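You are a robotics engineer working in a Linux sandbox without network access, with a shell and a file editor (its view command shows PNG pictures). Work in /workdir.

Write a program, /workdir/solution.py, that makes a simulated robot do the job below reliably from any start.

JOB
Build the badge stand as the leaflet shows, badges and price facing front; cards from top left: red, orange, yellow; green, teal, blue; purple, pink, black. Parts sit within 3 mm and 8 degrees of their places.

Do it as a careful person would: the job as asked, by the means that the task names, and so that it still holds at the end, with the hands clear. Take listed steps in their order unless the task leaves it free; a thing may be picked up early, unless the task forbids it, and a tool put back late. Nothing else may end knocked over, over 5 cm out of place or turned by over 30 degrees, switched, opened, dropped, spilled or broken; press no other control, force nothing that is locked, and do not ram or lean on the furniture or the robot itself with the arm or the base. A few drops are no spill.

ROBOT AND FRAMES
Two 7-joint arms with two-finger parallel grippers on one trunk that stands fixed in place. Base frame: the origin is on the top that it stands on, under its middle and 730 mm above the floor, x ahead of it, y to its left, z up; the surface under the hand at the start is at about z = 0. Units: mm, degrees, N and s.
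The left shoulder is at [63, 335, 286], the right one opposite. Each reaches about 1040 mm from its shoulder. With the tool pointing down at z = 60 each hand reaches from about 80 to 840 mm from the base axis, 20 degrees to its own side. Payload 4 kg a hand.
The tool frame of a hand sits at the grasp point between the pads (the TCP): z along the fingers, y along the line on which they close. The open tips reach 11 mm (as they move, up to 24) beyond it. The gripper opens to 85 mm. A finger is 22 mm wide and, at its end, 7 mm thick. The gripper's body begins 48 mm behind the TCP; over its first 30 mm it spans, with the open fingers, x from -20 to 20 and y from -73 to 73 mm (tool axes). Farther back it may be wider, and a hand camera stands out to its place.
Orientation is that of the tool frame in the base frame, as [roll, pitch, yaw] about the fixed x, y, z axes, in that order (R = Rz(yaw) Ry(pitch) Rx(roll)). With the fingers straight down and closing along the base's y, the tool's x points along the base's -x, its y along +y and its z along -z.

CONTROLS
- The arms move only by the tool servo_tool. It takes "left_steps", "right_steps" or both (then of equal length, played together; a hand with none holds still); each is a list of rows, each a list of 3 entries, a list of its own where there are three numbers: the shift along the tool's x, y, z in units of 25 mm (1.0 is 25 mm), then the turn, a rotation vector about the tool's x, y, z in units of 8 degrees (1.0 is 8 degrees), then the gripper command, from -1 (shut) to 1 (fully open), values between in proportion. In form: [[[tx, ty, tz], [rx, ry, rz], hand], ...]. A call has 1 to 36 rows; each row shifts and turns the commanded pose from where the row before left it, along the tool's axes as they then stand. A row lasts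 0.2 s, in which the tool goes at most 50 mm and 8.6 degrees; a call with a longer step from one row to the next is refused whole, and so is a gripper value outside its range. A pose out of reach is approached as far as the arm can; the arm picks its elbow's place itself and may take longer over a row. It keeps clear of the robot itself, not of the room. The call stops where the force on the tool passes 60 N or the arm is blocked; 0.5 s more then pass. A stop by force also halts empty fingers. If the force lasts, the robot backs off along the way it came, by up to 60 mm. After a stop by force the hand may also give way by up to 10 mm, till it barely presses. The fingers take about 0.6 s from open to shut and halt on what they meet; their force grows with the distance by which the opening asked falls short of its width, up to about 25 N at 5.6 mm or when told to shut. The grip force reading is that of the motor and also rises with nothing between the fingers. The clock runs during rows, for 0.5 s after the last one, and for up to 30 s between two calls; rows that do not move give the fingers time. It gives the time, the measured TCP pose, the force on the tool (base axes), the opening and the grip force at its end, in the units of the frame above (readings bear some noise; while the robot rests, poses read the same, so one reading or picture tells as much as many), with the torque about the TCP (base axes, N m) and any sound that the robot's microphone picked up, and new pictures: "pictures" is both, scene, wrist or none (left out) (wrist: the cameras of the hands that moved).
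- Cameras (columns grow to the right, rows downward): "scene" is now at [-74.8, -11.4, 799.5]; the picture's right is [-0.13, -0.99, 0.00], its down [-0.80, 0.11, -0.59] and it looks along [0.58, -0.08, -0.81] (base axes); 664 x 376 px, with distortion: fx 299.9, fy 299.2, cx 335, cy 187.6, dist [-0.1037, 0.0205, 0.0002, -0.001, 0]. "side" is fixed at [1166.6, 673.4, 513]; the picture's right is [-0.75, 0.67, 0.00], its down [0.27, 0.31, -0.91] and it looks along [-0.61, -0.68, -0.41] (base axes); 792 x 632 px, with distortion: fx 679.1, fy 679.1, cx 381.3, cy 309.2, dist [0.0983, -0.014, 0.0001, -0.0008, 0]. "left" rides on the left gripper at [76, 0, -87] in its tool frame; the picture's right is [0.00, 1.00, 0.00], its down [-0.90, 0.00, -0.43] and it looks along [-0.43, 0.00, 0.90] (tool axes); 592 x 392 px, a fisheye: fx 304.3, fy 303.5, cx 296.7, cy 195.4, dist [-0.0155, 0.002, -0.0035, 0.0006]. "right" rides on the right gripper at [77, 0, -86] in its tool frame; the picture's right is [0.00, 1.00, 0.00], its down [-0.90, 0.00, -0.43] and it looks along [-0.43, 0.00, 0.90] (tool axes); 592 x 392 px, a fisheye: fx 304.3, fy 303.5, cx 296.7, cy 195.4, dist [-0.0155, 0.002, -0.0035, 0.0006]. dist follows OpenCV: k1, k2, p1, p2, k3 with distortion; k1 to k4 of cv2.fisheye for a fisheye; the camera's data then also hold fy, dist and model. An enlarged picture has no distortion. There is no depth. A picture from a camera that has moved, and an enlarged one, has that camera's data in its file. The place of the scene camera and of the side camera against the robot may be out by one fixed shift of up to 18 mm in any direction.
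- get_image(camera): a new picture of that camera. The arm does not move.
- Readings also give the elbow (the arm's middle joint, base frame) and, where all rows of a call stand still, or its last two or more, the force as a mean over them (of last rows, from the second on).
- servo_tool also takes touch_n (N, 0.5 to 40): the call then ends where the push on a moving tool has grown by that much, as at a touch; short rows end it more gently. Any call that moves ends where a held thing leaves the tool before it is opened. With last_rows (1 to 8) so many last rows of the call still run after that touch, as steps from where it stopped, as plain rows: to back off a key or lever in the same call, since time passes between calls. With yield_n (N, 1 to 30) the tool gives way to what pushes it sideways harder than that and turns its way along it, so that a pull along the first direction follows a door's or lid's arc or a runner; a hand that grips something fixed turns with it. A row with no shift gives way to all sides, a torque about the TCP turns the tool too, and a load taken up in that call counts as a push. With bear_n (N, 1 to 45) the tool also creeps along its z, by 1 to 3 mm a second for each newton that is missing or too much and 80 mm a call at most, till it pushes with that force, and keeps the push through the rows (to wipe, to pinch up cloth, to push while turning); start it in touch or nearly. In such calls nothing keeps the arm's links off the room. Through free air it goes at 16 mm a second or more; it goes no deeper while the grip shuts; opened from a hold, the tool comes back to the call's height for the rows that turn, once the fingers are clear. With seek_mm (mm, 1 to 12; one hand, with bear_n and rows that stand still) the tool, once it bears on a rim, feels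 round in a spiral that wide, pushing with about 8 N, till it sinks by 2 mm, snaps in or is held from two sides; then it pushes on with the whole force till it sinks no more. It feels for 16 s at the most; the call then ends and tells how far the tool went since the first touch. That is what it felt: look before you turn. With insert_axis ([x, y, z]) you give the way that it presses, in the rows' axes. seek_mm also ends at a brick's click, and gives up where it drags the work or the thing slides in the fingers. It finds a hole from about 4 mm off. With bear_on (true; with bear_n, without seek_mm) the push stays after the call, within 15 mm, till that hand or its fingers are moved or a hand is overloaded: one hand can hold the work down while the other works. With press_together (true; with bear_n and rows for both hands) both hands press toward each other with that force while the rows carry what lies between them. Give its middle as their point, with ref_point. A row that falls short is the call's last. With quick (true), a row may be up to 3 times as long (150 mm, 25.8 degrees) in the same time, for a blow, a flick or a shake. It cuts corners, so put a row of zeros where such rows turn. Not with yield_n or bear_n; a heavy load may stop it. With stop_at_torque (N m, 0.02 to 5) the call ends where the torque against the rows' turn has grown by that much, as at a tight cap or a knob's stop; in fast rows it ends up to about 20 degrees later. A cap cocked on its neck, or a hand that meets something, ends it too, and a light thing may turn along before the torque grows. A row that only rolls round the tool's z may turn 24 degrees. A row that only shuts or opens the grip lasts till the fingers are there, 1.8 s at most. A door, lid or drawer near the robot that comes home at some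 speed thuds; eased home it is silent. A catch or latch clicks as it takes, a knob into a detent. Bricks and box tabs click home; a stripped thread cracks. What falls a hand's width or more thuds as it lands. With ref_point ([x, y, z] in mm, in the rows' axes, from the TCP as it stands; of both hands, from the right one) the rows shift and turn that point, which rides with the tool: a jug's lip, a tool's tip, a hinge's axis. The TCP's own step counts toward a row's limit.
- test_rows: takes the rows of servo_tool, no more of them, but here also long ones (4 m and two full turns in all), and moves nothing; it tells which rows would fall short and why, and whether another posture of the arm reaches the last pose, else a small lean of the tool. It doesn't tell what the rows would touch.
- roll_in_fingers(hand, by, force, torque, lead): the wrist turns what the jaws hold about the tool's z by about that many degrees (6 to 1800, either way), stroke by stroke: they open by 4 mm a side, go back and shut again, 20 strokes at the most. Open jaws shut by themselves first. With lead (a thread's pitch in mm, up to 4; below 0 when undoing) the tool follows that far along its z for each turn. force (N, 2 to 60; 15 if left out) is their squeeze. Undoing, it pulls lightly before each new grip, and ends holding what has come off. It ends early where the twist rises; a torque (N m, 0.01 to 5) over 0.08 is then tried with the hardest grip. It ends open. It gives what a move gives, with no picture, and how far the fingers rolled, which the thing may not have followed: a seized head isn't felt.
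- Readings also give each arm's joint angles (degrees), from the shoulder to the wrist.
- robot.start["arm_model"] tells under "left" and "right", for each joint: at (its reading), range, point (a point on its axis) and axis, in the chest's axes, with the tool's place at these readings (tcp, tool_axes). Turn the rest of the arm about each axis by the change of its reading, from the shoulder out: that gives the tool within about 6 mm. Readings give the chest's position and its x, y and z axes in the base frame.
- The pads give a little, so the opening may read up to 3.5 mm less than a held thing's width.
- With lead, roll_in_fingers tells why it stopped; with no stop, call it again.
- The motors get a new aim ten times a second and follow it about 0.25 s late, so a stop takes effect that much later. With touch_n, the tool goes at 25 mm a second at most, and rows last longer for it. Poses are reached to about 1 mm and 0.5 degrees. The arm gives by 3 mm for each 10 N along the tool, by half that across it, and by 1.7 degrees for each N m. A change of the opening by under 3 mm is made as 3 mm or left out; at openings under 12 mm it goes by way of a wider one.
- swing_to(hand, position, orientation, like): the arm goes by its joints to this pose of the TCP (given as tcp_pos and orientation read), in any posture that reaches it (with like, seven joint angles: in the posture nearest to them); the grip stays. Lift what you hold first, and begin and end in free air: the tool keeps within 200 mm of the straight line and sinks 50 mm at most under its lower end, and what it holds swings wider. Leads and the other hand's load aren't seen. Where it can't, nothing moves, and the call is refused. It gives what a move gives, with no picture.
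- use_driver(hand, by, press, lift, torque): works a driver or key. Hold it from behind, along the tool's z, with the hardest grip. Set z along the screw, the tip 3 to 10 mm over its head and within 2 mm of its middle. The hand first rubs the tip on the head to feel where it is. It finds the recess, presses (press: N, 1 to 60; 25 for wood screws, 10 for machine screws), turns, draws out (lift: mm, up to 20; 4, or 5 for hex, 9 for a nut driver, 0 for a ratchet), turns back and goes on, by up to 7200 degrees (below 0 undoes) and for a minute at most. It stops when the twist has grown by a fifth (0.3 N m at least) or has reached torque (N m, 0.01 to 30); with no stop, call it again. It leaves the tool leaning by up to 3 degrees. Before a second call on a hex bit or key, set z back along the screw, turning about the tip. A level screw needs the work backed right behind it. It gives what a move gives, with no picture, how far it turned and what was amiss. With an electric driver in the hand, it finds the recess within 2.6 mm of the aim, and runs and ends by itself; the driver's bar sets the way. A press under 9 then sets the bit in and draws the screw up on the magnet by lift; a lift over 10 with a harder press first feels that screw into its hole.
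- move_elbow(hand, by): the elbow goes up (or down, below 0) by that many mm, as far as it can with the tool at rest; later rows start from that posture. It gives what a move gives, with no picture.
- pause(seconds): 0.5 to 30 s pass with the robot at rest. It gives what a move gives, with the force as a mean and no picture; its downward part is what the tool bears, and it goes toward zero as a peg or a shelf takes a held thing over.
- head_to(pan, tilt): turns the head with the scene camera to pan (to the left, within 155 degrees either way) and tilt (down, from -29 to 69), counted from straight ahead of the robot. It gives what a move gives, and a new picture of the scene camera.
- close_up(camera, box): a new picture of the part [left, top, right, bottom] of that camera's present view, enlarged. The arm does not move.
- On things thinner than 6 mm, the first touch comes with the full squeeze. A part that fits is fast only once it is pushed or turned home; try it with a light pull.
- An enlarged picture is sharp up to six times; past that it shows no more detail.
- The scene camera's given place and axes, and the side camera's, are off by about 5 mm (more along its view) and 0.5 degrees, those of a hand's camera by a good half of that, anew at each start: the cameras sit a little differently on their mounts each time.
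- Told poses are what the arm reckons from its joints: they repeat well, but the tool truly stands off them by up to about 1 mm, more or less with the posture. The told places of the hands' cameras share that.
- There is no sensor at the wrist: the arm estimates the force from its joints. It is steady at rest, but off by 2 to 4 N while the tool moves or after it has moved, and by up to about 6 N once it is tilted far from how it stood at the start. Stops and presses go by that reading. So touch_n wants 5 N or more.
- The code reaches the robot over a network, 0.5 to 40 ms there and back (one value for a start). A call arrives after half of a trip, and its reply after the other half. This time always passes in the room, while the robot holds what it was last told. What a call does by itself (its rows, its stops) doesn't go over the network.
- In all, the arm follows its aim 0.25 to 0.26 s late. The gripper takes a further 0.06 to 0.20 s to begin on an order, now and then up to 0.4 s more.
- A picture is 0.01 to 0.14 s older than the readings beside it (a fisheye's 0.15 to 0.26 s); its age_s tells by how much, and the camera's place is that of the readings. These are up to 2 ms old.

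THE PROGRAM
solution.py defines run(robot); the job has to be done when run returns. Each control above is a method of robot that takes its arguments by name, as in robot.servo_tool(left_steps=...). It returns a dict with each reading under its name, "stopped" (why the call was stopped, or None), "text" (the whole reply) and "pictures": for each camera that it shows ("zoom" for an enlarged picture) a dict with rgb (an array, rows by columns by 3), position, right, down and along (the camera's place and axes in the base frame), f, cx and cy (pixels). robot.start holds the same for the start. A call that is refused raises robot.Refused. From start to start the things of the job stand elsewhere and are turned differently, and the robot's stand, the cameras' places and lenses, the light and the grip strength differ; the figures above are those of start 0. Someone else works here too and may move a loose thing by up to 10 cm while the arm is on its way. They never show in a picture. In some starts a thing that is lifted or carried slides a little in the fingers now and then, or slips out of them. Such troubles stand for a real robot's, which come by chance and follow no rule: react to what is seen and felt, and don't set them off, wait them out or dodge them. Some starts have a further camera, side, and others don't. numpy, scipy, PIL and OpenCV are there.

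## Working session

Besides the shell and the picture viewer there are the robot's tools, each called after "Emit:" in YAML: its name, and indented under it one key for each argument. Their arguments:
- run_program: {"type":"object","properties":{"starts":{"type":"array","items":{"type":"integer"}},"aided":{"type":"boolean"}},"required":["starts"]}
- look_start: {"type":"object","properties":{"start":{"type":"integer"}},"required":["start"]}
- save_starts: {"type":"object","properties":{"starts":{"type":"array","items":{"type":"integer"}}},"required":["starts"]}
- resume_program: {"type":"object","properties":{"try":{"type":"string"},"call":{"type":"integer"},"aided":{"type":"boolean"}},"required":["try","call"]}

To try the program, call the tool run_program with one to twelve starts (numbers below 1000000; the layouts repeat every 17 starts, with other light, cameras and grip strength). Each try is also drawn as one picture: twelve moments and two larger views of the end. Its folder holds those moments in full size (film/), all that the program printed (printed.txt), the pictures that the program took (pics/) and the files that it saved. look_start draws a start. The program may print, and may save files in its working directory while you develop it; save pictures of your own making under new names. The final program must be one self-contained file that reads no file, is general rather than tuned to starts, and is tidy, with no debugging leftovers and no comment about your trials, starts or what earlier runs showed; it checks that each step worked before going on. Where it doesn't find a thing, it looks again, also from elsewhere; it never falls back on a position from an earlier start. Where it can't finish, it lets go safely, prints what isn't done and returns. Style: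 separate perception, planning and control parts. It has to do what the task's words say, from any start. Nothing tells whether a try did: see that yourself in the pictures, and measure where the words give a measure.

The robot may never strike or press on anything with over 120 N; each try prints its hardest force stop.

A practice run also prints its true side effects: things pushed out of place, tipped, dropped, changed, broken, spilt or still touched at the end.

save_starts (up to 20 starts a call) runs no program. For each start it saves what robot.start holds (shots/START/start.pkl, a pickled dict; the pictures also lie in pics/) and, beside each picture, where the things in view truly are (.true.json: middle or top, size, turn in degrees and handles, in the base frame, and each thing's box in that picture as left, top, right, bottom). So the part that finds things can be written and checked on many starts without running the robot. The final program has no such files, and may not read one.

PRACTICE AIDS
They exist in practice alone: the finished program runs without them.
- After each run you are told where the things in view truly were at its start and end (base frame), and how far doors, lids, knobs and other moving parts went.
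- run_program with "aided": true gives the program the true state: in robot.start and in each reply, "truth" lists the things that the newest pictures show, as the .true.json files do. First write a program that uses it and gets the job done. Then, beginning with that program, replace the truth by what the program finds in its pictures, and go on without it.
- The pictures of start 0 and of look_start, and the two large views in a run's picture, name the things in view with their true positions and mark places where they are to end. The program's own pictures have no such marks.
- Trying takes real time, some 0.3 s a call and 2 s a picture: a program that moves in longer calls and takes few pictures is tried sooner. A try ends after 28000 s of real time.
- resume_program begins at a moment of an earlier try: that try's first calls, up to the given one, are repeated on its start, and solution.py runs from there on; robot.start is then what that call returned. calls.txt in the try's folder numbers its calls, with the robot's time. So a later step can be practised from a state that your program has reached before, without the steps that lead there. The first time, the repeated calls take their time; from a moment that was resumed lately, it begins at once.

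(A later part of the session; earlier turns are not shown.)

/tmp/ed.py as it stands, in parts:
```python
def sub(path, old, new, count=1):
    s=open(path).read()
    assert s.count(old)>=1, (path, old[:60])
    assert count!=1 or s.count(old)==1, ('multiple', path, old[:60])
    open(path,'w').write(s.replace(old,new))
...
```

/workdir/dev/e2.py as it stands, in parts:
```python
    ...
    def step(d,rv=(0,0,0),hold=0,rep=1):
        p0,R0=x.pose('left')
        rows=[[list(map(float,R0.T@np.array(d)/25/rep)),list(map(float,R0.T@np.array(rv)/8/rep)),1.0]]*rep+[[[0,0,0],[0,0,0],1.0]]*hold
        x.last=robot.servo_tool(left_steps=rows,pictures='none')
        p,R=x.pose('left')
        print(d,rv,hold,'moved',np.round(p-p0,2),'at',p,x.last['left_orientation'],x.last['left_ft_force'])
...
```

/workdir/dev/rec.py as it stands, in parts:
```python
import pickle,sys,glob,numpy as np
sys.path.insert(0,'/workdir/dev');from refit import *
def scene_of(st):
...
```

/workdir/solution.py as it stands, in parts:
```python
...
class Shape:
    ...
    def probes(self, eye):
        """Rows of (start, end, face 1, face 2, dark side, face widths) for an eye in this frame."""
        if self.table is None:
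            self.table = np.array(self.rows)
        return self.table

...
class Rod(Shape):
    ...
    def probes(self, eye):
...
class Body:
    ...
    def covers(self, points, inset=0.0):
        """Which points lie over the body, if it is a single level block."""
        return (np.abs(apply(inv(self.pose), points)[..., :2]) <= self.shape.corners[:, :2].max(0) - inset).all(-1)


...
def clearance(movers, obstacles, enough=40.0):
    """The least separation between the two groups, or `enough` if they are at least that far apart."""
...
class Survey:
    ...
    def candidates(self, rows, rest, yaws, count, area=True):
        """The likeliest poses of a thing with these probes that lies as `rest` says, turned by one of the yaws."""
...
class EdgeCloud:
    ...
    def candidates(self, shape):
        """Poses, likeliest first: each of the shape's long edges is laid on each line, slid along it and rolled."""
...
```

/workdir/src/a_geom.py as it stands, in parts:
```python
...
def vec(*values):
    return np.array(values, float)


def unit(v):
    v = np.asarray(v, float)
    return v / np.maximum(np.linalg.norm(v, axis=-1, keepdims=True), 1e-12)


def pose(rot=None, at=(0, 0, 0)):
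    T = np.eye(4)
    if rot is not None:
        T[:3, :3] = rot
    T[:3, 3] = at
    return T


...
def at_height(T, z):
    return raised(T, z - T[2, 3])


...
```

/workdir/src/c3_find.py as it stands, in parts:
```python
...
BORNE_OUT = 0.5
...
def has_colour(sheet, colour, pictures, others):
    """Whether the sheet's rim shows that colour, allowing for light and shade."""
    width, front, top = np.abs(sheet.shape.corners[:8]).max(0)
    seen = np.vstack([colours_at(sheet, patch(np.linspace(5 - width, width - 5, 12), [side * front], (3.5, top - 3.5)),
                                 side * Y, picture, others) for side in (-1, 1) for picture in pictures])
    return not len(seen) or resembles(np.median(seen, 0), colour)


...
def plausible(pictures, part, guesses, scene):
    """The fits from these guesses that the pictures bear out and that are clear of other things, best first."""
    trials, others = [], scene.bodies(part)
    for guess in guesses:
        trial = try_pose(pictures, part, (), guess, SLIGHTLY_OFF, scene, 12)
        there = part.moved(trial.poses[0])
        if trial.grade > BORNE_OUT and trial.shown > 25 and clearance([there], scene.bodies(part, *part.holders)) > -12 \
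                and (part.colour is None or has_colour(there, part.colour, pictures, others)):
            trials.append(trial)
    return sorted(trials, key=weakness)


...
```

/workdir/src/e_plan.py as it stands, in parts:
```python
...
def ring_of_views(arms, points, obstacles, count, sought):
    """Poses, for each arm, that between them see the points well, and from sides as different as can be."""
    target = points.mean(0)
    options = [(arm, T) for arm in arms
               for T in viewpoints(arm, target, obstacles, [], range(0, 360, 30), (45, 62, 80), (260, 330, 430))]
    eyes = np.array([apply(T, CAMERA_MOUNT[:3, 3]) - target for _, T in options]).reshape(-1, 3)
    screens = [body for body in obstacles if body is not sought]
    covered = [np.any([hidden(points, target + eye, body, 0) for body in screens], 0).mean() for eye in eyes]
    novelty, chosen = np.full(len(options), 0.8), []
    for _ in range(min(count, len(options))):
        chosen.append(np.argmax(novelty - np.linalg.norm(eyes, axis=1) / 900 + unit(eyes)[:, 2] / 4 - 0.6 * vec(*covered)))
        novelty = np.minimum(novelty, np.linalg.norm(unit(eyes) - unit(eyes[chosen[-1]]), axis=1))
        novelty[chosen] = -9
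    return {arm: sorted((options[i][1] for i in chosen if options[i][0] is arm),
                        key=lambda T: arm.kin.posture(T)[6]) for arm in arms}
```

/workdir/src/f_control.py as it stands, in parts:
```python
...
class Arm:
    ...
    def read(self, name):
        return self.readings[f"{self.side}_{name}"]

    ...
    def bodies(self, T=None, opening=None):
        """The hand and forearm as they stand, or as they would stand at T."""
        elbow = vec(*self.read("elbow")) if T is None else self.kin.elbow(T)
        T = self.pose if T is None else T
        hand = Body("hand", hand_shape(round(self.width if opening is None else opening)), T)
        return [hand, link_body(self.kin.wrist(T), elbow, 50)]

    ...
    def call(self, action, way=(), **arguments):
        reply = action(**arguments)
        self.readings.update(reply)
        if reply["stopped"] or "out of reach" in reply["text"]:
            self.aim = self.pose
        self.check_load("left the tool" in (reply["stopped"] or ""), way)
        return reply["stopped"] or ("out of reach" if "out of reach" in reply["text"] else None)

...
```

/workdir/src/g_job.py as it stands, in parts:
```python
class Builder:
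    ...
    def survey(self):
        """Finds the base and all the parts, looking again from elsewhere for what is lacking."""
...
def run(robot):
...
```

```bash
cd /workdir && sed -n 1,260p src/g_job.py
```

```text
class Builder:
    """Builds the stand with both arms: one works while the other watches."""

    def __init__(self, robot):
        readings = dict(robot.start)
        self.arms = [Arm(robot, side, readings) for side in HANDS]
        self.scene = None
        self.steps = []
        self.homes = {}

    @property
    def seats(self):
        return [seat for step in self.steps for seat in step]

    def other(self, arm):
        return self.arms[arm is self.arms[0]]

    def picture(self, arm, points=None):
        return arm.picture([body for each in self.arms for body in each.bodies()], points)

    def close_ups(self, arm, scopes):
        """A close-up of each group of points, all from where the arm stands."""
        pictures = [self.picture(arm, points) for points in scopes]
        for picture in pictures:
            picture.stance = pictures[0].stance
        return pictures

    # ---- getting about ----

    def obstacles(self):
        return self.scene.bodies(*(arm.load for arm in self.arms)) if self.scene else []

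    def reach(self, arm, *goals, rest=3):
        """Takes the arm to the first of the goals that it can get to, and returns that goal, or None."""
        for goal in goals:
            moves = passage(arm, self.other(arm), goal, self.obstacles())
            if moves is not None and not any(mover.journey(path, rest) for mover, path in moves if path):
                return goal
        return None

    def travel(self, arm, *goals, rest=3):
        """Like reach, but if no goal can be had, it puts the arm's posture right and insists."""
        goal = self.reach(arm, *goals, rest=rest)
        if goal is None:
            for each in (self.other(arm), arm):
                self.reach(each, parked(each), rest=0)
            arm.swing(parked(arm))
            goal = self.reach(arm, *goals, rest=rest)
        if goal is None:
            raise Trouble(f"the {arm.side} arm finds no way")
        return goal

    def spread(self, arm):
        """Opens an empty hand wide, out of its camera's way; a spot that is too tight for that is left first."""
        if clearance(arm.bodies(arm.aim, 85), self.obstacles()) < 8:
            self.travel(arm, parked(arm), rest=0)
        arm.opening = 85.0

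    # ---- looking round ----

    def sweep(self, stations):
        pictures = []
        for arm in self.arms:
            for x, y, z, heading in stations:
                self.reach(arm, arm.kin.eased(shift(x, arm.sign * y, z) @ tool_down(arm.sign * heading)))
                pictures.append(self.picture(arm))
            self.travel(arm, parked(arm), rest=0)
        return pictures

    def survey(self):
        """Finds the base and all the parts, looking again from elsewhere for what is lacking."""
        for arm in self.arms:
            arm.swing(parked(arm))
        pictures = []
        for stations in SWEEPS:
            pictures += self.sweep(stations)
            self.scene = self.scene or self.set_scene(pictures)
            for _ in range(3 if self.scene else 0):
                self.scene.search(pictures)
                complete = not self.scene.lacking()
                self.inspect_sheets()
                if not self.scene.lacking():
                    self.scene.name_cards()
                    self.homes = {part: Home(part) for part in self.scene.parts}
                    return
                if not complete:
                    break
        raise Trouble("not all parts are to be seen")

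    def set_scene(self, pictures):
        """Finds the base and calibrates the hand cameras on it."""
        mounts = [arm.mount for arm in self.arms]
        base = find_base(pictures, mounts)
        if base is None:
            return None
        close = []
        for arm in self.arms:
            for heading, dip in ((-90, 70), (180, 85), (90, 80)):
                T = look_pose(base.pose[:3, 3], 290, arm.sign * heading, dip)
                if arm.kin.reaches(T) and self.reach(arm, T) is not None:
                    close.append(self.picture(arm, apply(base.pose, BASE.shape.corners * 1.15)))
            self.travel(arm, parked(arm), rest=0)
        calibrate(base, pictures + close, mounts)
        self.steps = leaflet_steps(base)
        return Scene(base, pictures)

    def inspect_sheets(self):
        """Looks at the faces of the cards and the slate, and gives up those that can't be made out."""
        for sheet in self.scene.of(CARD, SLATE):
            for swing in (0, 25, -25, 180):
                unread = [part for part in self.scene.of(CARD, SLATE) if part.tint is None]
                if sheet not in unread:
                    break
                toward = sheet.pose[:3, 1] * np.sign(-sheet.pose[0, 1])
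                near = [part for part in unread if gap(part.pose, sheet.pose)[0] < (120 if swing == 0 else 1)]
                points = np.vstack([part.corners() for part in near])
                target = (points.min(0) + points.max(0)) / 2
                heading = math.degrees(math.atan2(toward[1], toward[0])) + swing
                arm = self.arms[int(target[1] < 0)]
                poses = viewpoints(arm, target, self.scene.bodies(), [], heading + vec(0, 15, -15, 180),
                                   (52, 62), (280, 220))
                if self.reach(arm, *poses) is not None:
                    picture = self.picture(arm, points)
                    for part in near:
                        self.scene.inspect(part, picture)
            if sheet in self.scene.parts and sheet.tint is None:
                self.scene.parts.remove(sheet)

    def look_round(self, part, points, margin, count):
        """Close-ups of the points, where the part may be, and of a margin round them, from several sides."""
        pictures, frame = [], points[:, None] + margin * np.array([X, Y, -X, -Y, Z / 2])
        for arm, poses in ring_of_views(self.arms, points, self.obstacles(), count, part).items():
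            self.spread(arm)
            for T in poses:
                if self.reach(arm, T) is not None:
                    pictures.append(self.picture(arm, frame.reshape(-1, 3)))
        return pictures

    def find_again(self, part, seat, widely=True):
        """Looks for a mislaid part below where it was last known to be, and then farther off; tells if it is found."""
        usual = [part.pose, part.anchor, seat.rest(), *(holder.pose for holder in part.holders)]
        last, lost_at = part.middle, part.pose
        farther = [part.anchor[:3, 3], *(last + 200 * way for way in (Y, -Y, X, -X))]
        for centre in [last] + farther * widely:
            spots = self.scene.landing(centre + patch((-50, 0, 50), (-50, 0, 50), [0]), part)
            pictures = self.look_round(part, spots, 80 + part.kind.foot[1, 0], 7)
            suspects = self.scene.suspects(part, pictures, usual, centre) if len(pictures) > 2 else ()
            for part.pose in itertools.islice(distinct(suspects, part.shape), 3):
                if self.scene.confirm(part, self.look_round(part, apply(part.pose, part.shape.tracing[0]), 12, 5)):
                    part.anchor = part.pose
                    self.scene.missing.discard(part)
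                    return True
            part.pose = lost_at
        self.scene.missing.add(part)
        return False

    # ---- one part ----

    def fill(self, seat):
        """Builds a part into the seat, starting afresh whenever it turns out to be somewhere else.

        It breaks off if a mishap has undone an earlier step.
        """
        while seat.part is None and seat.tries < TRIES:
            try:
                self.install(self.fetch(seat), seat)
            except Mislaid as trouble:
                print(trouble)
                seat.tries += 1
                if not self.recover(trouble, seat):
                    return

    def recover(self, trouble, seat):
        """Finds a mislaid part and sees to it that it can be got at; tells whether the stand is still as it was."""
        part = trouble.part
        at_stand = self.scene.base.covers(part.corners(), -30).any()
        if not isinstance(trouble, Buried):
            if self.find_again(part, seat):
                seat.take(part)
                return not at_stand or self.review()
            seat.tries += 2
            if not (at_stand and isinstance(trouble, Dropped)):
                raise Trouble(f"the {part.name} is not to be seen")
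        self.dig_out(part)
        return False

    def dig_out(self, part):
        """Takes the stand down, last step first, until a part that fell into it can be had; then puts that away."""
        for step in self.steps[::-1]:
            filled = [seat for seat in step[::-1] if seat.part]
            for seat in filled:
                built, seat.part = seat.part, None
                self.put_away(built)
            if filled and self.find_again(part, self.homes[part], widely=False):
                part.foiled.clear()
                if any(lifting_grips(self.arms, part, self.scene)):
                    break
        self.put_away(part)

    def put_away(self, part):
        """Takes a part back to where it came from."""
        home = self.homes[part]
        home.part = None
        for _ in range(3):
            self.fill(home)
        if home.part is None:
            raise Trouble(f"the {part.name} could not be put away")

    def review(self):
        """Tells whether the topmost parts still sit; the seat of one that was knocked counts as empty again."""
        filled = [seat for seat in self.seats if seat.part]
        tops = [seat for seat in filled if not any(seat in each.bearers for each in filled)]
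        pictures = self.look_round(None, np.vstack([seat.part.corners() for seat in tops]), 10, 6) if tops else []
        for seat in tops if pictures else ():
            part, seat.part = seat.part, None
            if not self.sits(part, seat, pictures) and self.find_again(part, seat):
                seat.take(part)
        return all(seat.part for seat in tops)

    def fetch(self, seat):
        """Picks up a part for the seat and returns the grip on it."""
        built = [each.part for each in self.seats]
        spare = [part for part in self.scene.parts if seat.suits(part) and part not in built]
        parts = [part for part in spare if part not in self.scene.missing]
        if not parts:
            raise Mislaid(spare[0], "is still missing")
        parts = [part for part in parts if clearance([part], [part.moved(seat.goal())]) < 15] or parts
        twins = [each for each in self.seats if each is not seat and not each.part and any(map(each.suits, parts))]
        grip = choose_part(self.arms, parts, seat, twins[0] if twins else None, self.scene)
        if grip is None:
            return self.rescue(parts, seat)
        grip.part.pose = grip.part.pose @ turn(Z, grip.spin)
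        self.pick(grip, seat)
        return grip

    def rescue(self, parts, seat):
        """Picks up a part that lies awkwardly and passes it to the other hand, whose grip it returns."""
        giver = choose_rescue(self.arms, parts, seat, self.scene)
        for part in parts if any(each.part for each in self.seats) else ():
            if self.scene.base.covers(part.middle) and (giver is None or len(part.foiled) > 1):
                raise Buried(part, "lies too deep in the stand")
        if giver is None:
            for part in filter(self.shove, parts):
                raise Mislaid(part, "had to be shifted")
            raise Trouble(f"there is no grip for the {seat.name}")
        arm, other, part = giver.arm, self.other(giver.arm), giver.part
        self.pick(giver)
        attitude = arm.aim
        if part.kind.printed:
            self.show(giver)
        giver.tool = inv(arm.hold)
        for taker, at in itertools.islice(hand_overs(giver, other, seat, self.scene), 5):
            other.opening = taker.opening
            waiting = standing_off(taker.turned(taker.spin), at, arm.bodies(giver.at(at)))
            if self.meet(arm, giver.at(at), waiting) and self.hand_over(giver, taker):
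                self.post(taker, seat.goal(LOW_HOVER), seat.carriers())
                return taker
        self.set_down(arm, attitude)
        raise Mislaid(part, "could not be passed on")
```

```bash
cd /workdir && sed -n 261,500p src/g_job.py; cat dev/trace.py
```

```text
    def shove(self, part):
        """Pushes the part into the open with the shut fingers, each time in another way; tells whether it could try."""
        for arm, T, step in itertools.islice(shoves(self.arms, part, self.scene), part.shoved, None):
            part.shoved += 1
            self.travel(self.other(arm), parked(self.other(arm)), rest=0)
            arm.grip(0)
            if self.reach(arm, T @ shift(z=-STAND_OFF)) is None:
                continue
            arm.move([T, raised(T, -9)], 0, pace=4, touch_n=6)
            start = arm.aim
            arm.move([shift(*step) @ start], 0, pace=5, touch_n=20)
            part.pose = shift(*(arm.pose - start)[:2, 3]) @ part.pose
            free = shift(*3 * (Z - unit(step))) @ arm.pose
            arm.move([free, free @ shift(z=-STAND_OFF)], pace=10)
            return True
        return False

    def meet(self, arm, goal, other_goal):
        return self.reach(arm, goal) is not None and self.reach(self.other(arm), other_goal) is not None

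    def show(self, grip):
        """Shows a held sheet's front to the other arm's camera, to learn which way up it is."""
        arm, part = grip.arm, grip.part
        if any(self.meet(arm, *poses) for poses in itertools.islice(showings(grip, self.other(arm), self.scene), 4)):
            if self.scene.confirm(part, [self.picture(each, part.corners()) for each in self.arms]):
                arm.take(part, inv(arm.pose) @ part.pose)

    def hand_over(self, giver, taker):
        """Passes the part from one hand to the other, which waits close by; tells whether that worked."""
        part, waiting = giver.part, taker.arm.aim
        pictures = [self.picture(arm, part.corners()) for arm in self.arms]
        if not measure(pictures, part, (), held_poses(giver.arm), self.scene):
            return False
        spun = part.pose @ turn(Z, taker.spin)
        at = taker.at(spun)
        if taker.arm.move([at @ shift(z=-45)], 0, pace=15) or taker.arm.move([at], 2, pace=5, touch_n=8) or \
                not taker.arm.clasp(taker.width, False):
            taker.arm.grip(taker.opening)
            taker.arm.move([waiting], pace=10)
            return False
        giver.arm.load = None
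        giver.arm.grip(giver.opening)
        away = standing_off(giver, giver.arm.aim @ inv(giver.tool), taker.arm.bodies())
        giver.arm.move([giver.arm.aim @ shift(z=-20), away], pace=10)
        taker.arm.take(part, squared(inv(taker.arm.pose) @ spun, inv(taker.tool)))
        return True

    def post(self, grip, at, carriers=()):
        """Puts the other arm where it can watch the gripped part at that pose; returns all the places that would do."""
        observer = self.other(grip.arm)
        self.spread(observer)
        passing = [grip.at(raised(T, 60)) for T in (at, grip.part.pose)]
        lookouts = Lookouts(observer, grip, at, carriers, passing, self.scene.bodies(grip.part))
        self.travel(observer, *lookouts.best(), parked(observer))
        return lookouts

    def sight(self, grip, watched):
        """Measures the part that is about to be picked up; tells whether the pictures show it there."""
        part = grip.part
        points = part.corners()
        pictures = [self.picture(grip.arm, points)]
        trial = part.moved(part.pose)
        free = {trial: STANDING_DOUBT if part.stands else doubt_at(inv(part.pose) @ shift(*part.middle), LYING_DOUBT)}
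        if watched:
            pictures.append(self.picture(self.other(grip.arm), points))
            free[pictures[1].stance] = STANCE_DOUBT
        there = Fit(pictures, [trial], free, self.scene.bodies(part)).grade(trial) > BORNE_OUT
        if there:
            part.pose = trial.pose
        return there

    def pick(self, grip, seat=None):
        """Takes hold of the part and lifts it clear.

        A part that lies loose is watched up to the last moment; beside a thin one the tips first feel for the ground.
        """
        arm, part = grip.arm, grip.part
        loose = not part.stands
        if loose:
            self.post(grip, part.pose)
        at = grip.at(part.gripped)
        clear = part.bounds()[1][2] - at[2, 3] + fingertip(grip.width) + 10
        arm.opening = grip.opening
        hover = arm.kin.eased(backed(at, clear + (40 if loose else 20)))
        self.travel(arm, hover)
        try:
            if loose and arm.move([arm.kin.eased(backed(at, clear), 4)], 3, pace=5, touch_n=8):
                raise Mislaid(part, "is in the fingers' way")
            if not self.sight(grip, loose) and loose:
                raise Mislaid(part, "is not where it was")
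            at = grip.at(part.gripped)
            if arm.move([arm.kin.eased(backed(at, clear), 4)], 0, pace=15) or \
                    arm.move([backed(at, min(clear, LIFT)), at], 1, pace=5, touch_n=8):
                raise Mislaid(part, "is in the fingers' way")
            if np.ptp(part.corners()[:, 2]) < THIN:
                arm.move([raised(at, -5)], 1, pace=4, touch_n=6)
            if not arm.clasp(grip.width, grip.delicate) or not (part.holders or self.sight(grip, True)):
                raise Mislaid(part, "is not rightly between the fingers")
            arm.take(part, squared(inv(arm.pose) @ part.gripped, inv(grip.tool)))
            if seat:
                self.post(grip, seat.goal(LOW_HOVER), seat.carriers())
            lifts = loose and way_out(grip, self.obstacles()) or [LIFT * Z]
            if arm.move([shift(*by) @ arm.aim for by in lifts], 0, pace=5):
                raise Mislaid(part, "does not come up")
        except Mislaid as trouble:
            part.foiled += [] if isinstance(trouble, Dropped) else [at]
            arm.load = None
            arm.grip(grip.opening)
            arm.move([backed(arm.aim, LIFT / 2), hover], pace=10)
            raise

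    def install(self, grip, seat):
        """Carries the held part to its seat, sets it in, lets go and checks that it sits."""
        arm, part = grip.arm, grip.part
        self.travel(arm, seat.goal(HIGH_HOVER) @ inv(arm.hold))
        lookouts = self.post(grip, seat.goal(LOW_HOVER), seat.carriers())
        for attempt in range(6):
            if self.line_up(arm, seat, lookouts, attempt):
                if self.press_home(arm, seat, attempt):
                    break
                arm.move([raised(arm.pose, HIGH_HOVER - seat.height(part))], 3, pace=4)
            self.travel(self.other(arm), *lookouts.best(), parked(self.other(arm)))
        else:
            self.set_down(arm, arm.aim)
            raise Mislaid(part, "did not go in")
        self.release(arm, grip.opening)
        part.pose = seat.rest()
        if not self.sits(part, seat, self.watch(arm, seat, part)):
            raise Mislaid(part, "does not seem to sit right")

    def sits(self, part, seat, pictures):
        """Counts the part as built in if the pictures show it in the seat, not too high and not leaning back."""
        rest, kind = seat.rest(), seat.kind
        guesses = [(rest, kind.play), (raised(rest, 3), kind.play + SITTING_HIGH)]
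        guesses += [(rest @ turn(X, -3 * kind.slump), kind.play)] if kind.slump else []
        return measure(pictures, part, seat.carriers(), guesses, self.scene) and seat.take(part)

    def watch(self, worker, seat, part):
        """Close-ups by both hand cameras of where the part meets its seat."""
        return [picture for arm in (worker, self.other(worker)) for picture in self.close_ups(arm, seat.scopes(part))]

    def line_up(self, arm, seat, lookouts, attempt):
        """Brings the held part right over its seat, even if it slid in the fingers; tells whether it could be seen.

        After a first rough measurement, the other arm looks from several places.
        """
        part, observer = arm.load, self.other(arm)
        for step in range(5):
            pictures, used = self.watch(arm, seat, part), [observer.aim]
            while step and len(used) < (3 if attempt else 2):
                if self.reach(observer, *lookouts.best(used)) is None:
                    break
                used.append(observer.aim)
                pictures += self.close_ups(observer, seat.scopes(part))
            seen = measure(pictures, part, seat.carriers(), held_poses(arm), self.scene)
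            if seen:
                arm.correct(inv(arm.pose) @ part.pose)
                if step and (seat.miss(part.pose, LOW_HOVER) < (1.5, 1.5, 2.0)).all():
                    break
                arm.creep(seat.goal(LOW_HOVER) @ inv(arm.hold))
            elif step:
                break
        lookouts.spent += used
        return seen

    def press_home(self, arm, seat, attempt):
        """Lowers the part into its seat, feeling about wherever it stalls; tells whether it is home."""
        part, back, depth = arm.load, inv(arm.hold), seat.kind.depth
        level = seat.height(part)
        for _ in range(3):
            heights = np.arange(-depth - 0.1, min(level, LOW_HOVER) - 0.5, 1.3)[::-1]
            arm.follow([seat.entering(h, back[0, 3]) @ back for h in heights], 2, touch_n=6)
            level = seat.height(part)
            if level < 1.3 - depth:
                break
            arm.follow([seat.entering(max(level + z, -depth), back[0, 3]) @ shift(x, y) @ back
                        for x, y, z in rosette(min(1.4 + 0.3 * attempt, 2.4))], touch_n=11)
            level, stalled = seat.height(part), level
            if level > stalled - 1.2:
                break
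        return seat.height(part) + depth < (1.5 if attempt < 2 else 3.0)

    def release(self, arm, opening):
        """Takes the pressure off, opens the fingers and draws them clear."""
        arm.move([raised(arm.pose, 1.0)], 1)
        part, arm.load = arm.load, None
        arm.grip(opening)
        clear = part.bounds()[1][2] - arm.pose[2, 3] + fingertip(opening) + 12
        arm.move([raised(arm.aim, min(clear, LIFT)), arm.kin.eased(raised(arm.aim, clear), 6)], 3, pace=10)

    def set_down(self, arm, attitude):
        """Lowers the held part onto a free patch, or else onto what is below it, and lets go."""
        self.reach(arm, *resting_places(arm, attitude, self.scene))
        arm.move([raised(arm.aim, -arm.load.bounds()[0][2] - 5)], 1, pace=4, touch_n=6)
        self.release(arm, min(arm.width + 12, 85))

    # ---- the whole job ----

    def build(self):
        """Fills the seats in the leaflet's order; one that fails has another turn after its step, or after the next."""
        turns = {seat: number for number, step in enumerate(self.steps) for seat in step}
        while due := [seat for seat in turns if seat.part is None and seat.tries < TRIES and all(seat.carriers())]:
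            seat = min(due, key=turns.get)
            try:
                self.fill(seat)
            except Trouble as trouble:
                print(trouble)
                seat.tries += 1
                turns[seat] = math.ceil(turns[seat]) + 0.5
                self.stand_clear()

    def stand_clear(self):
        """Lets go of whatever is still held, and takes both hands away."""
        for arm in sorted(self.arms, key=lambda arm: arm.load is None):
            with contextlib.suppress(Trouble):
                if arm.load is not None:
                    self.set_down(arm, arm.aim)
            self.reach(arm, parked(arm))


TRIES = 8
THIN = 5.0
SWEEPS = (((520, 290, 250, -90), (640, 110, 250, -90), (690, 230, 250, 180), (530, 210, 250, 180)),
          ((420, 330, 270, -45), (650, 380, 230, -135), (420, 100, 330, -90), (720, 60, 200, 135)))


def run(robot):
    builder = Builder(robot)
    try:
        builder.survey()
        builder.build()
    except Trouble as trouble:
        print(trouble)
    builder.stand_clear()
    undone = [seat.name for seat in builder.seats if seat.part is None] if builder.seats else ["the whole stand"]
    print("not done: " + ", ".join(undone) if undone else "the stand is built")


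import time as _time, pickle as _pickle, traceback as _tb
np.set_printoptions(suppress=True,precision=2,linewidth=250)
_log=open('trace.txt','w');_n=[0];_calls=[0];_b=[None]
def _say(*a):
    print(f'[{_calls[0]} t={_b[0].arms[0].readings["t"]:.0f}]' if _b[0] else '',*a,file=_log,flush=True)
def _overlay(pic,fit):
    im=np.clip((pic.rgb[...,::-1]/255.)**.8*255,0,255).astype(np.uint8).copy()
    for p in fit.sets:
        if p.picture is not pic: continue
        for a,c,mt in zip(*pic_ends(p),p.match):
            m=(a+c)/2;a=m+(a-m)*.4;c=m+(c-m)*.4
            cv2.line(im,tuple(int(v) for v in a*16),tuple(int(v) for v in c*16),(255,0,255) if mt>.3 else (255,255,0),1,cv2.LINE_AA,4)
    return np.pad(im,((0,592-im.shape[0]),(0,0),(0,0)))
def pic_ends(p): return p.ends
def _slim(d): return dict(d,rgb=None,jpg=cv2.imencode('.jpg',np.asarray(d['rgb']),[1,96])[1])
def _kn(b): return next((k.name for k in (*KIT,BASE) if k.shape is b.shape),b.name)
_F=Fit.__init__
def _finit(self,pictures,bodies,free,others=(),starts=24):
    quiet=len({id(p.stance) for p in pictures})>4 or starts==12
    if not quiet:
        before={b:b.pose.copy() for b in free}
        st=dict(pics=[dict(data=_slim(p.data),stance=p.stance.pose.copy(),mount=p.mount.pose.copy(),screens=[(s.shape.boxes,s.pose) for s in p.screens]) for p in pictures],
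                bodies=[(_kn(b),b.pose.copy(),free.get(b)) for b in bodies],stances=[free.get(p.stance) for p in pictures],
                others=[(getattr(b,'kind',b).name,b.pose.copy(),b.shape.boxes) for b in others if b not in bodies])
    _F(self,pictures,bodies,free,others,starts)
    if quiet: return
    _n[0]+=1
    _pickle.dump(st,open(f'f{_n[0]:03d}.pkl','wb'))
    cv2.imwrite(f'f{_n[0]:03d}.jpg',np.hstack([_overlay(p,self) for p in pictures]),[1,85])
    _say(f'  fit{_n[0]}',' | '.join(f'{b.name[:6]} s={self.support(b):.2f}/{self.shown(b)} x={self.support(b,X):.2f} z={self.support(b,Z):.2f}'+f' m={self.merit(b):.0f}'+(f' d={untwist(inv(before[b])@b.pose)}' if b in before and i==0 else '') for i,b in enumerate(bodies)),
         *[f'st={untwist(inv(before[p.stance])@p.stance.pose)[:3]}' for p in {id(p.stance):p for p in pictures}.values() if p.stance in before])
Fit.__init__=_finit
_P=Picture.__init__
def _pinit(self,data,mount=None,screens=()):
    _P(self,data,mount,screens);self.data=data
    if _b[0]: _calls[0]+=1
Picture.__init__=_pinit
_C=Arm.call
def _call(self,action,*a,**k):
    _calls[0]+=1;r=_C(self,action,*a,**k)
    if 'by' in k or 'like' in k: _say('  ELBOW' if 'by' in k else '  SWING',self.side,np.array(self.read('joint angles')).round(0),self.kin.posture(self.pose).round(0))
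    if r: _say('  call',self.side,'stop:',r and r[:60],'pos',self.pose[:3,3],'F',np.array(self.read('ft_force')),'w',self.read('gripper_width'))
    t=self.readings.get('text','')
    for l in t.splitlines():
        if any(w in l.lower() for w in('sound','heard','thud','click','short','microphone')): _say('  text:',l[:200])
    return r
Arm.call=_call
def _wrap(cls,name,post=None,pre=None):
    f=getattr(cls,name)
    def w(self,*a,**k):
        if pre: pre(self,*a,**k)
        try: r=f(self,*a,**k)
        except Trouble as e:
            _say('TROUBLE in',name,type(e).__name__,e);raise
        if post: post(self,r,*a,**k)
        return r
    setattr(cls,name,w)
_wrap(Builder,'__init__',lambda s,r,*a:_b.__setitem__(0,s))
_wrap(Builder,'survey',lambda s,r:_say('SURVEY',[untwist(a.mount.pose) for a in s.arms],s.scene.base.pose[:3,3],' '.join(f'{p.name}({p.pose[0,3]:.0f},{p.pose[1,3]:.0f},{p.pose[2,3]:.0f},{yaw_of(p.pose):.0f})' for p in s.scene.parts)))
_cur=[None]
def _ix(s,seat): return s.seats.index(seat) if seat in s.seats else -1-s.scene.parts.index(seat.owner)
_wrap(Builder,'fetch',pre=lambda s,seat:_cur.__setitem__(0,seat));_wrap(Builder,'dig_out',pre=lambda s,p:_say('DIG',p.name),post=lambda s,r,p:_say('DUG',p.name))
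_wrap(Builder,'fill',pre=lambda s,seat:seat.part or (_snapshot(s,f'seat{_ix(s,seat):02d}_{_calls[0]}'),_say('SEAT' if seat in s.seats else 'HOME',seat.name)),post=lambda s,r,seat:_say('DONE',seat.name,untwist(inv(seat.rest())@seat.part.pose) if seat.part else None,_true_near(seat.part) if seat.part else ''))
_wrap(Builder,'pick',pre=lambda s,g,*a:_say(' pick',g.arm.side,g.part.pose[:3,3],'tool',g.tool[:3,3],'lean',round(180-tilt_of(g.at(g.part.gripped))),'w',g.width,'open',g.opening),
      post=lambda s,r,g,*a:_say('  held w',g.arm.read('gripper_width'),'f',g.arm.read('finger_force'),'J',np.array(g.arm.read('joint angles')).round(0)))
_M=measure
def measure(pictures,part,carriers,guesses,scene):
    r=_M(pictures,part,carriers,guesses,scene)
    seat=_cur[0] if _cur[0] and _cur[0].suits(part) and all(_cur[0].carriers()) else None
    _say('   err',r,len(pictures),untwist(inv(seat.goal(0))@part.pose) if seat else part.pose[:3,3]);return r
_wrap(Builder,'press_home',lambda s,r,a,seat,n:_say('  pressed',n,r,untwist(inv(seat.goal(0))@a.load.pose) if a.load else None,'F',np.array(a.read('ft_force'))))
_wrap(Builder,'reach',lambda s,r,a,*g,**k:r is None and _say('  NOREACH',a.side,len(g)))
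_wrap(Builder,'review',pre=lambda s:_say(' REVIEW'),post=lambda s,r:_say(' REVIEWED',r));_wrap(Builder,'sits',lambda s,r,p,seat,pics:(not r or len(pics)>4) and _say('  SITS',r,seat.name,untwist(inv(seat.rest())@p.pose)))
_wrap(Builder,'shove',pre=lambda s,p:_say(' SHOVE',p.name))
_wrap(Builder,'install');_wrap(Builder,'set_down',pre=lambda s,*a:_say(' SETDOWN'))
_wrap(Builder,'rescue',pre=lambda s,*a:_say(' RESCUE'));_wrap(Builder,'show',lambda s,r,g:_say('  shown',g.part.pose[:3,2],'hold',untwist(g.arm.hold@g.tool)))
_wrap(Builder,'hand_over',lambda s,r,g,t:_say('  HANDED',r,t.arm.side,t.tool[:3,3],t.tool[:3,2],'w',t.arm.width,'F',np.array(t.arm.read('ft_force'))))
_wrap(Arm,'clasp',lambda s,r,w,d:(d or not r) and _say('  clasp',r,w,s.width,s.read('finger_force')))
_L=plausible
def plausible(pictures,part,guesses,scene):
    _tr.clear();r=_L(pictures,part,guesses,scene);_say('   plausible',len(pictures),*[(round(t.merit),round(float(t.grade),2),apply(t.poses[0],part.kind.middle).round().tolist()) for t in r[:3]],*_tr[:12]);return r
_tr=[];_TP=try_pose
def try_pose(*a):
    r=_TP(*a);_tr.append(f'{r.merit:.0f}/{r.grade:.2f}');return r
_wrap(Scene,'confirm',lambda s,r,p,pics:_say('  wayup',r,p.middle,'y',p.pose[:3,1],'z',p.pose[:3,2]),lambda S,p,pics:_pickle.dump(dict(scene=_state(S),part=S.parts.index(p),pics=_pics(pics),truth=dict(_truth.get('all',{}))),open(f'way{_calls[0]}.pkl','wb')))
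_wrap(Builder,'find_again',pre=lambda s,p,seat,**k:(_snapshot(s,f'lost{_calls[0]}',(s.scene.parts.index(p),_ix(s,seat))),_say(' LOOKING for',p.name,p.pose[:3,3],f'lost{_calls[0]}')),post=lambda s,r,p,seat,**k:_say(' FOUND' if r else ' UNSEEN',p.name,p.middle,'x',p.pose[:3,0],'z',p.pose[:3,2],_true_near(p)))
def _pics(pics): return [dict(data=p.data,stance=p.stance.pose.copy(),mount=p.mount.pose.copy(),screens=[(x.shape.boxes,x.pose) for x in p.screens]) for p in pics]
def _state(S): return dict(base=S.base.pose,mat=(S.mat.shape.boxes,S.mat.pose),fixtures=[f.pose for f in S.fixtures],
        parts=[(p.kind.name,p.name,p.pose,[h.pose for h in p.holders],p.tint,p.anchor) for p in S.parts],colours=[p.colour for p in S.parts])
def _scene(st):
    K={k.name:k for k in KIT};S=Scene.__new__(Scene);S.base=Part(BASE,st['base']);S.mistaken=[];S.parts=[];S.missing=set()
    sh=Shape();sh.boxes=st['mat'][0];S.mat=Body('mat',sh,st['mat'][1]);S.ground=[S.mat,Body('table',block((-200,-1000,-40),(1200,1000,0)),np.eye(4))]
    S.fixtures=[Part(LEAFLET,T) for T in st['fixtures']]
    for k,n,T,hs,tint,por in st['parts']:
        p=Part(K[k],T);p.name,p.tint,p.anchor=n,tint,T if por is None else por;p.colour=None if tint is None else tint*vec(185,170,145)
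        for h,H in zip(p.holders,hs): h.pose=H
        S.parts.append(p)
    for p,c in zip(S.parts,st.get('colours',())): p.colour=c
    return S
def _snapshot(s,name,lost=None):
    r=s.arms[0].robot
    _pickle.dump(dict(scene=_state(s.scene),call=_calls[0],lost=lost,homes=[h.goal() for h in s.homes.values()],seats=[s.scene.parts.index(x.part) if x.part else None for x in s.seats],
        arms=[(a.aim,a.opening,a.mount.pose) for a in s.arms],readings={k:v for k,v in s.arms[0].readings.items() if k not in('pictures','truth')},
        start={k:(v if k!='pictures' else {c:v[c] for c in HANDS}) for k,v in r.start.items() if k!='truth'}),open(name+'.pkl','wb'))
def _restore(robot,st):
    class R:
        start=st['start'];Refused=getattr(robot,'Refused',None)
        def __getattr__(s,n): return getattr(robot,n)
    b=Builder(R());b.arms[0].readings.update(st['readings']);b.scene=_scene(st['scene']);b.steps=leaflet_steps(b.scene.base);_calls[0]=st['call']
    for x,i in zip(b.seats,st['seats']): x.part=None if i is None else b.scene.parts[i]
    for a,(aim,op,m) in zip(b.arms,st['arms']): a.aim,a.opening,a.mount.pose=aim,op,m
    for p,T in zip(b.scene.parts,st.get('homes') or [p.pose for p in b.scene.parts]):
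        at,p.pose=p.pose,T;b.homes[p]=Home(p);p.pose=at
    return b
def _dump_recover(S,p,pics,usual,region):
    _pickle.dump(dict(scene=_state(S),part=S.parts.index(p),pics=_pics(pics),usual=usual,region=region,truth=dict(_truth.get('all',{}))),open(f'rec{_calls[0]}.pkl','wb'))
_wrap(Scene,'suspects',None,_dump_recover)
_truth={}
def _dump_search(s,pics):
    _pickle.dump(dict(base=s.base.pose,pics=[dict(data=p.data,stance=p.stance.pose.copy(),mount=p.mount.pose.copy(),screens=[(x.shape.boxes,x.pose) for x in p.screens]) for p in pics]),open('search.pkl','wb'))
_wrap(Scene,'search',lambda s,r,pics:_say('SEARCH lacking',s.lacking(),len(pics)),_dump_search)
_wrap(Scene,'inspect',lambda s,r,p,pic:_say('   inspect',p.name,p.pose[:2,3],round(yaw_of(p.pose)),p.tint,'' if p in s.parts else 'MISTAKEN'))
class _Spy:
    def __init__(s,r): s.r=r;s.start=r.start;s.Refused=r.Refused
    def __getattr__(s,n):
        f=getattr(s.r,n)
        def g(**k):
            out=f(**k);_truth['now']=out.get('truth') or _truth.get('now')
            if n in('close_up','get_image'):
                for t in out.get('truth') or []: _truth.setdefault('all',{})[t['name']]=t
            return out
        return g
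def _true_near(p):
    c=p.corners().mean(0);ts=_truth.get('now') or []
    if isinstance(ts,dict): ts=[t for v in ts.values() for t in (v['things'] if isinstance(v,dict) else v)]
    ts=[t for t in ts if 'centre' in t]
    if not ts: return ''
    t=min(ts,key=lambda t:np.linalg.norm(c-t['centre']));return f"TRUE {t['name']} {t['centre']} yaw {t['yaw']} tilt {t['tilt']} z {t.get('foot_top_z')}"
_run=run
def run(robot):
    t=_time.time()
    try: _run(_Spy(robot))
    except Exception: _say(_tb.format_exc());print(_tb.format_exc()[-600:])
    _say('END real',round(_time.time()-t),'cpu',round(_time.process_time()))
```

```bash
cd /workdir && cat dev/ed.py && awk 'length>120 {print FILENAME": "FNR": "length": "$0}' src/*.py; grep -n "^# ==" -A1 src/*.py | grep -v "====" | grep "#"; tail -n 12 src/b2_parts.py | cat -A | tail -5; which pyflakes flake8 pylint; python3 -m pyflakes --version
```

```text
def sub(path, old, new, count=1):
    s=open(path).read()
    assert s.count(old)>=1, (path, old[:60])
    assert count!=1 or s.count(old)==1, ('multiple', path, old[:60])
    open(path,'w').write(s.replace(old,new))
def between(path, start, end, new):
    s=open(path).read()
    i=s.index(start); j=s.index(end,i+1) if end else len(s)
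    open(path,'w').write(s[:i]+new+s[j:])
src/c3_find.py: 144: 121:         if trial.grade > BORNE_OUT and trial.shown > 25 and clearance([there], scene.bodies(part, *part.holders)) > -12 \
src/c3_find.py: 217: 121:         """Poses, likeliest first, where the pictures may show a mislaid part: its usual ones, or any near the centre."""
src/c3_find.py: 229: 129:             guesses += survey.candidates(part.shape.probes(-1000 * Y), rest, np.arange(0, 180, 2), 3, ground.covers(survey.grid))
src/e_plan.py: 488: 126:             column = [body for z in np.arange(T[2, 3], max(T[2, 3] + 1, 300), 70) for body in arm.bodies(at_height(T, z), 85)]
src/e_plan.py: 550: 123:         chosen.append(np.argmax(novelty - np.linalg.norm(eyes, axis=1) / 900 + unit(eyes)[:, 2] / 4 - 0.6 * vec(*covered)))
src/f_control.py: 46: 121:         return pose(Rotation.from_euler("xyz", self.read("orientation"), degrees=True).as_matrix(), self.read("tcp_pos"))
src/f_control.py: 91: 121:             stopped = self.call(self.robot.servo_tool, batch, **{f"{self.side}_steps": rows}, pictures="none", **options)
src/a_geom.py-17-# Geometry.  A pose is a 4 x 4 matrix; lengths are in mm, angles in degrees.
src/b2_parts.py-2-# The kit.  A part's origin is the middle of its foot, x runs along it, z is up,
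src/b2_parts.py-212-# The robot's hand, in its tool frame.
src/b_shape.py-2-# Shapes: the edges that a camera can measure and the boxes that fill the room.
src/d_kin.py-2-# Planning: postures, paths, grips and viewpoints.
src/f_control.py-2-# Control: one arm's motion, grip and camera.
def link_body(a, b, radius):$
    half = np.linalg.norm(b - a) / 2$
    return Body("arm", block((-half - radius, -radius, -radius), (half, radius, radius)), spanning(a, b))$
$
$which: no pyflakes in (/usr/local/sbin:/usr/local/bin:/usr/sbin:/usr/bin:/sbin:/bin)
which: no flake8 in (/usr/local/sbin:/usr/local/bin:/usr/sbin:/usr/bin:/sbin:/bin)
which: no pylint in (/usr/local/sbin:/usr/local/bin:/usr/sbin:/usr/bin:/sbin:/bin)
python3.13: No module named pyflakes
```

```bash
cd /workdir && python3 - <<'E'
import sys
sys.path.insert(0,'/workdir/dev')
from ed import *
sub('src/c3_find.py','''        if trial.grade > BORNE_OUT and trial.shown > 25 and clearance([there], scene.bodies(part, *part.holders)) > -12 \\
                and (part.colour is None or has_colour(there, part.colour, pictures, others)):
''','''        if trial.grade > BORNE_OUT and trial.shown > 25 and clearance([there], solid) > -12 and \\
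                (part.colour is None or has_colour(there, part.colour, pictures, others)):
''')
sub('src/c3_find.py','''    trials, others = [], scene.bodies(part)
''','''    trials, others, solid = [], scene.bodies(part), scene.bodies(part, *part.holders)
''')
sub('src/c3_find.py','Poses, likeliest first, where the pictures may show a mislaid part: its usual ones, or any near the centre.','Poses, likeliest first, where the pictures may show a mislaid part: its usual ones or any near the centre.')
sub('src/c3_find.py','''            guesses += survey.candidates(part.shape.probes(-1000 * Y), rest, np.arange(0, 180, 2), 3, ground.covers(survey.grid))
''','''            guesses += survey.candidates(part.shape.probes(-1000 * Y), rest, np.arange(0, 180, 2), 3,
                                         ground.covers(survey.grid))
''')
sub('src/e_plan.py','''            column = [body for z in np.arange(T[2, 3], max(T[2, 3] + 1, 300), 70) for body in arm.bodies(at_height(T, z), 85)]
''','''            heights = np.arange(T[2, 3], max(T[2, 3] + 1, 300), 70)
            column = [body for z in heights for body in arm.bodies(at_height(T, z), 85)]
''')
sub('src/e_plan.py','''    novelty, chosen = np.full(len(options), 0.8), []
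    for _ in range(min(count, len(options))):
        chosen.append(np.argmax(novelty - np.linalg.norm(eyes, axis=1) / 900 + unit(eyes)[:, 2] / 4 - 0.6 * vec(*covered)))
''','''    worth = unit(eyes)[:, 2] / 4 - np.linalg.norm(eyes, axis=1) / 900 - 0.6 * vec(*covered)
    novelty, chosen = np.full(len(options), 0.8), []
    for _ in range(min(count, len(options))):
        chosen.append(np.argmax(novelty + worth))
''')
sub('src/f_control.py','''        return pose(Rotation.from_euler("xyz", self.read("orientation"), degrees=True).as_matrix(), self.read("tcp_pos"))
''','''        rot = Rotation.from_euler("xyz", self.read("orientation"), degrees=True)
        return pose(rot.as_matrix(), self.read("tcp_pos"))
''')
sub('src/f_control.py','''            stopped = self.call(self.robot.servo_tool, batch, **{f"{self.side}_steps": rows}, pictures="none", **options)
''','''            options[f"{self.side}_steps"] = rows
            stopped = self.call(self.robot.servo_tool, batch, pictures="none", **options)
''')
bar='# '+'='*76+'\n'
s=open('src/c_fit.py').read()
open('src/c_fit.py','w').write(bar+'# Perception: fitting shapes to pictures, and finding the parts.\n'+bar+'\n\n'+s)
s=open('src/g_job.py').read()
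consts=s[s.index('TRIES = 8'):s.index('def run(robot)')]
s=s.replace(consts,'')
open('src/g_job.py','w').write(bar+'# The job: looking, picking and placing, with a check after each step.\n'+bar+'\n'+consts+s)
s=open('src/a_geom.py').read()
open('src/a_geom.py','w').write('''"""Builds the badge stand as its leaflet shows.

The hand cameras find each part by fitting its edges to their pictures.  One arm picks a part
up and carries it to its seat, the other watches from the side, and the part goes in once the
pictures show it right over the seat.  A part that slips is looked for and picked up again.
"""

'''+s)
E
dev/build.sh; awk 'length>120 {print FILENAME": "FNR": "length": "$0}' solution.py; python3 -c "import solution"; tail -n 22 solution.py; grep -n "^TRIES" -B6 -A9 solution.py
cat > dev/unused.py <<'E'
import ast,re,sys
src=open('/workdir/solution.py').read();t=ast.parse(src)
names=set()
for n in ast.walk(t):
    if isinstance(n,(ast.FunctionDef,ast.ClassDef)): names.add(n.name)
    if isinstance(n,ast.Attribute) and isinstance(n.ctx,ast.Store): names.add(n.attr)
for n in t.body:
    if isinstance(n,ast.Assign):
        for x in ast.walk(n.targets[0]):
            if isinstance(x,ast.Name): names.add(x.id)
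    if isinstance(n,(ast.Import,ast.ImportFrom)):
        for a in n.names: names.add((a.asname or a.name).split('.')[0])
loads=set(n.id for n in ast.walk(t) if isinstance(n,ast.Name) and isinstance(n.ctx,ast.Load))|set(n.attr for n in ast.walk(t) if isinstance(n,ast.Attribute) and isinstance(n.ctx,ast.Load))
print('unused globals/attrs:',sorted(names-loads))
for f in ast.walk(t):
    if isinstance(f,ast.FunctionDef):
        st={n.id for n in ast.walk(f) if isinstance(n,ast.Name) and isinstance(n.ctx,ast.Store)}|{a.arg for a in f.args.args}
        ld={n.id for n in ast.walk(f) if isinstance(n,ast.Name) and isinstance(n.ctx,ast.Load)}
        if st-ld-{'_','self'}: print(f.name,st-ld-{'_','self'})
E
python3 dev/unused.py; cat dev/stat.py; cat dev/tr.sh
```

```text
                turns[seat] = math.ceil(turns[seat]) + 0.5
                self.stand_clear()

    def stand_clear(self):
        """Lets go of whatever is still held, and takes both hands away."""
        for arm in sorted(self.arms, key=lambda arm: arm.load is None):
            with contextlib.suppress(Trouble):
                if arm.load is not None:
                    self.set_down(arm, arm.aim)
            self.reach(arm, parked(arm))


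def run(robot):
    builder = Builder(robot)
    try:
        builder.survey()
        builder.build()
    except Trouble as trouble:
        print(trouble)
    builder.stand_clear()
    undone = [seat.name for seat in builder.seats if seat.part is None] if builder.seats else ["the whole stand"]
    print("not done: " + ", ".join(undone) if undone else "the stand is built")
2121-
2122-
2123-# ============================================================================
2124-# The job: looking, picking and placing, with a check after each step.
2125-# ============================================================================
2126-
2127:TRIES = 8
2128-THIN = 5.0
2129-SWEEPS = (((520, 290, 250, -90), (640, 110, 250, -90), (690, 230, 250, 180), (530, 210, 250, 180)),
2130-          ((420, 330, 270, -45), (650, 380, 230, -135), (420, 100, 330, -90), (720, 60, 200, 135)))
2131-
2132-
2133-class Builder:
2134-    """Builds the stand with both arms: one works while the other watches."""
2135-
2136-    def __init__(self, robot):
unused globals/attrs: ['__len__']
probes {'eye'}
import sys,glob,re,collections
for f in sorted(glob.glob(f'/workdir/runs/{sys.argv[1]}_*/trace.txt')):
    out=[];seat=None
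    for l in open(f):
        if ' SEAT ' in l: seat=l.split('SEAT ')[1].strip();out.append([seat,''])
        m=re.search(r'pressed (\d) (\w+) \[\s*(\S+)\s+(\S+)\s+(\S+)',l)
        if m: out[-1][1]+=('+' if m[2]=='True' else f'({float(m[5]):.0f})')
        if 'err False' in l: out[-1][1]+='?'
        if 'LOOKING' in l: out[-1][1]+='L'
    print(f.split('/')[-2],len(out),'; '.join(f'{a}:{b[:60]}' for a,b in out if b!='+'))
#!/bin/bash
# tr.sh run from to
awk -v a="$2" -v b="$3" '{n=$1; gsub(/\[/,"",n); if (n+0>=a && n+0<=b) print}' /workdir/runs/$1/trace.txt | cut -c1-${4:-230}
```

```bash
cd /workdir && grep -E "HOME|DIG|DUG|TROUBLE|FOUND|UNSEEN|RESCUE|HANDED|SETDOWN|REVIEW|END" runs/030_start72/trace.txt | cut -c1-200 | head -70; ls runs/030_start72 | grep -v "^f[0-9]" | head -20; df -h /workdir | tail -1; du -sh runs
```

```text
[151 t=307] TROUBLE in reach Dropped the plain rail slipped out of the fingers
[151 t=307] TROUBLE in install Dropped the plain rail slipped out of the fingers
[182 t=420]  FOUND plain rail [ 572.67 -165.48   19.83] x [-1. -0. -0.] z [-0.    0.01  1.  ] TRUE plain rail [573.0, -164.0, 20.0] yaw -180.0 tilt 0 z [9.0, 31.0]
[333 t=732]  FOUND yellow card [506.52  60.36  35.08] x [ 0.79 -0.62  0.01] z [-0.62 -0.79  0.  ] TRUE yellow badge card [507.0, 60.0, 32.0] yaw -38.0 tilt 90 z [29.0, 35.0]
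[333 t=732]  REVIEW
[349 t=777]  REVIEWED True
[349 t=777]  RESCUE
[349 t=777] TROUBLE in rescue Buried the yellow card lies too deep in the stand
[349 t=777] TROUBLE in fetch Buried the yellow card lies too deep in the stand
[349 t=777] DIG yellow card
[349 t=777] HOME orange card
[375 t=843] HOME red card
[435 t=994]  FOUND yellow card [506.35  60.54  34.99] x [ 0.78 -0.62  0.  ] z [-0.62 -0.78  0.  ] TRUE yellow badge card [507.0, 60.0, 32.0] yaw -38.0 tilt 90 z [29.0, 35.0]
[435 t=994] HOME drilled rail
[502 t=1156]  FOUND yellow card [506.48  60.09  35.17] x [ 0.79 -0.62  0.  ] z [-0.62 -0.79 -0.  ] TRUE yellow badge card [507.0, 60.0, 32.0] yaw -38.0 tilt 90 z [29.0, 35.0]
[502 t=1156] HOME yellow card
[502 t=1156]  RESCUE
[525 t=1238]   HANDED True right [-17.82   0.    84.3 ] [ 0.17  0.   -0.98] w 1.5 F [-1.7  0.5 -1.6]
[542 t=1270] DUG yellow card
[712 t=1547] TROUBLE in pick Dropped the purple card slipped out of the fingers
[712 t=1547] TROUBLE in fetch Dropped the purple card slipped out of the fingers
[745 t=1639]  FOUND purple card [461.77 219.33  43.96] x [-0.  1. -0.] z [0.06 0.   1.  ] TRUE purple badge card [464.0, 220.0, 44.0] yaw 90.0 tilt 4 z [9.0, 79.0]
[756 t=1670] TROUBLE in pick Dropped the purple card slipped out of the fingers
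[756 t=1670] TROUBLE in fetch Dropped the purple card slipped out of the fingers
[788 t=1761]  FOUND purple card [461.82 219.77  44.03] x [ 0.  1. -0.] z [0.06 0.   1.  ] TRUE purple badge card [464.0, 221.0, 44.0] yaw 90.0 tilt 4 z [9.0, 79.0]
[799 t=1792] TROUBLE in pick Dropped the purple card slipped out of the fingers
[799 t=1792] TROUBLE in fetch Dropped the purple card slipped out of the fingers
[830 t=1882]  FOUND purple card [461.91 219.01  43.94] x [ 0.  1. -0.] z [0.06 0.   1.  ] TRUE purple badge card [464.0, 220.0, 44.0] yaw 90.0 tilt 4 z [9.0, 79.0]
[995 t=2181] END real 3386 cpu 427
calls.txt
film
film.png
lost151.pkl
lost303.pkl
lost401.pkl
lost464.pkl
lost712.pkl
lost756.pkl
lost799.pkl
pics
printed.txt
rec168.pkl
rec321.pkl
rec422.pkl
rec484.pkl
rec730.pkl
rec773.pkl
rec816.pkl
search.pkl
/dev/vda        252G   25G   57G  31% /
23G	runs
```

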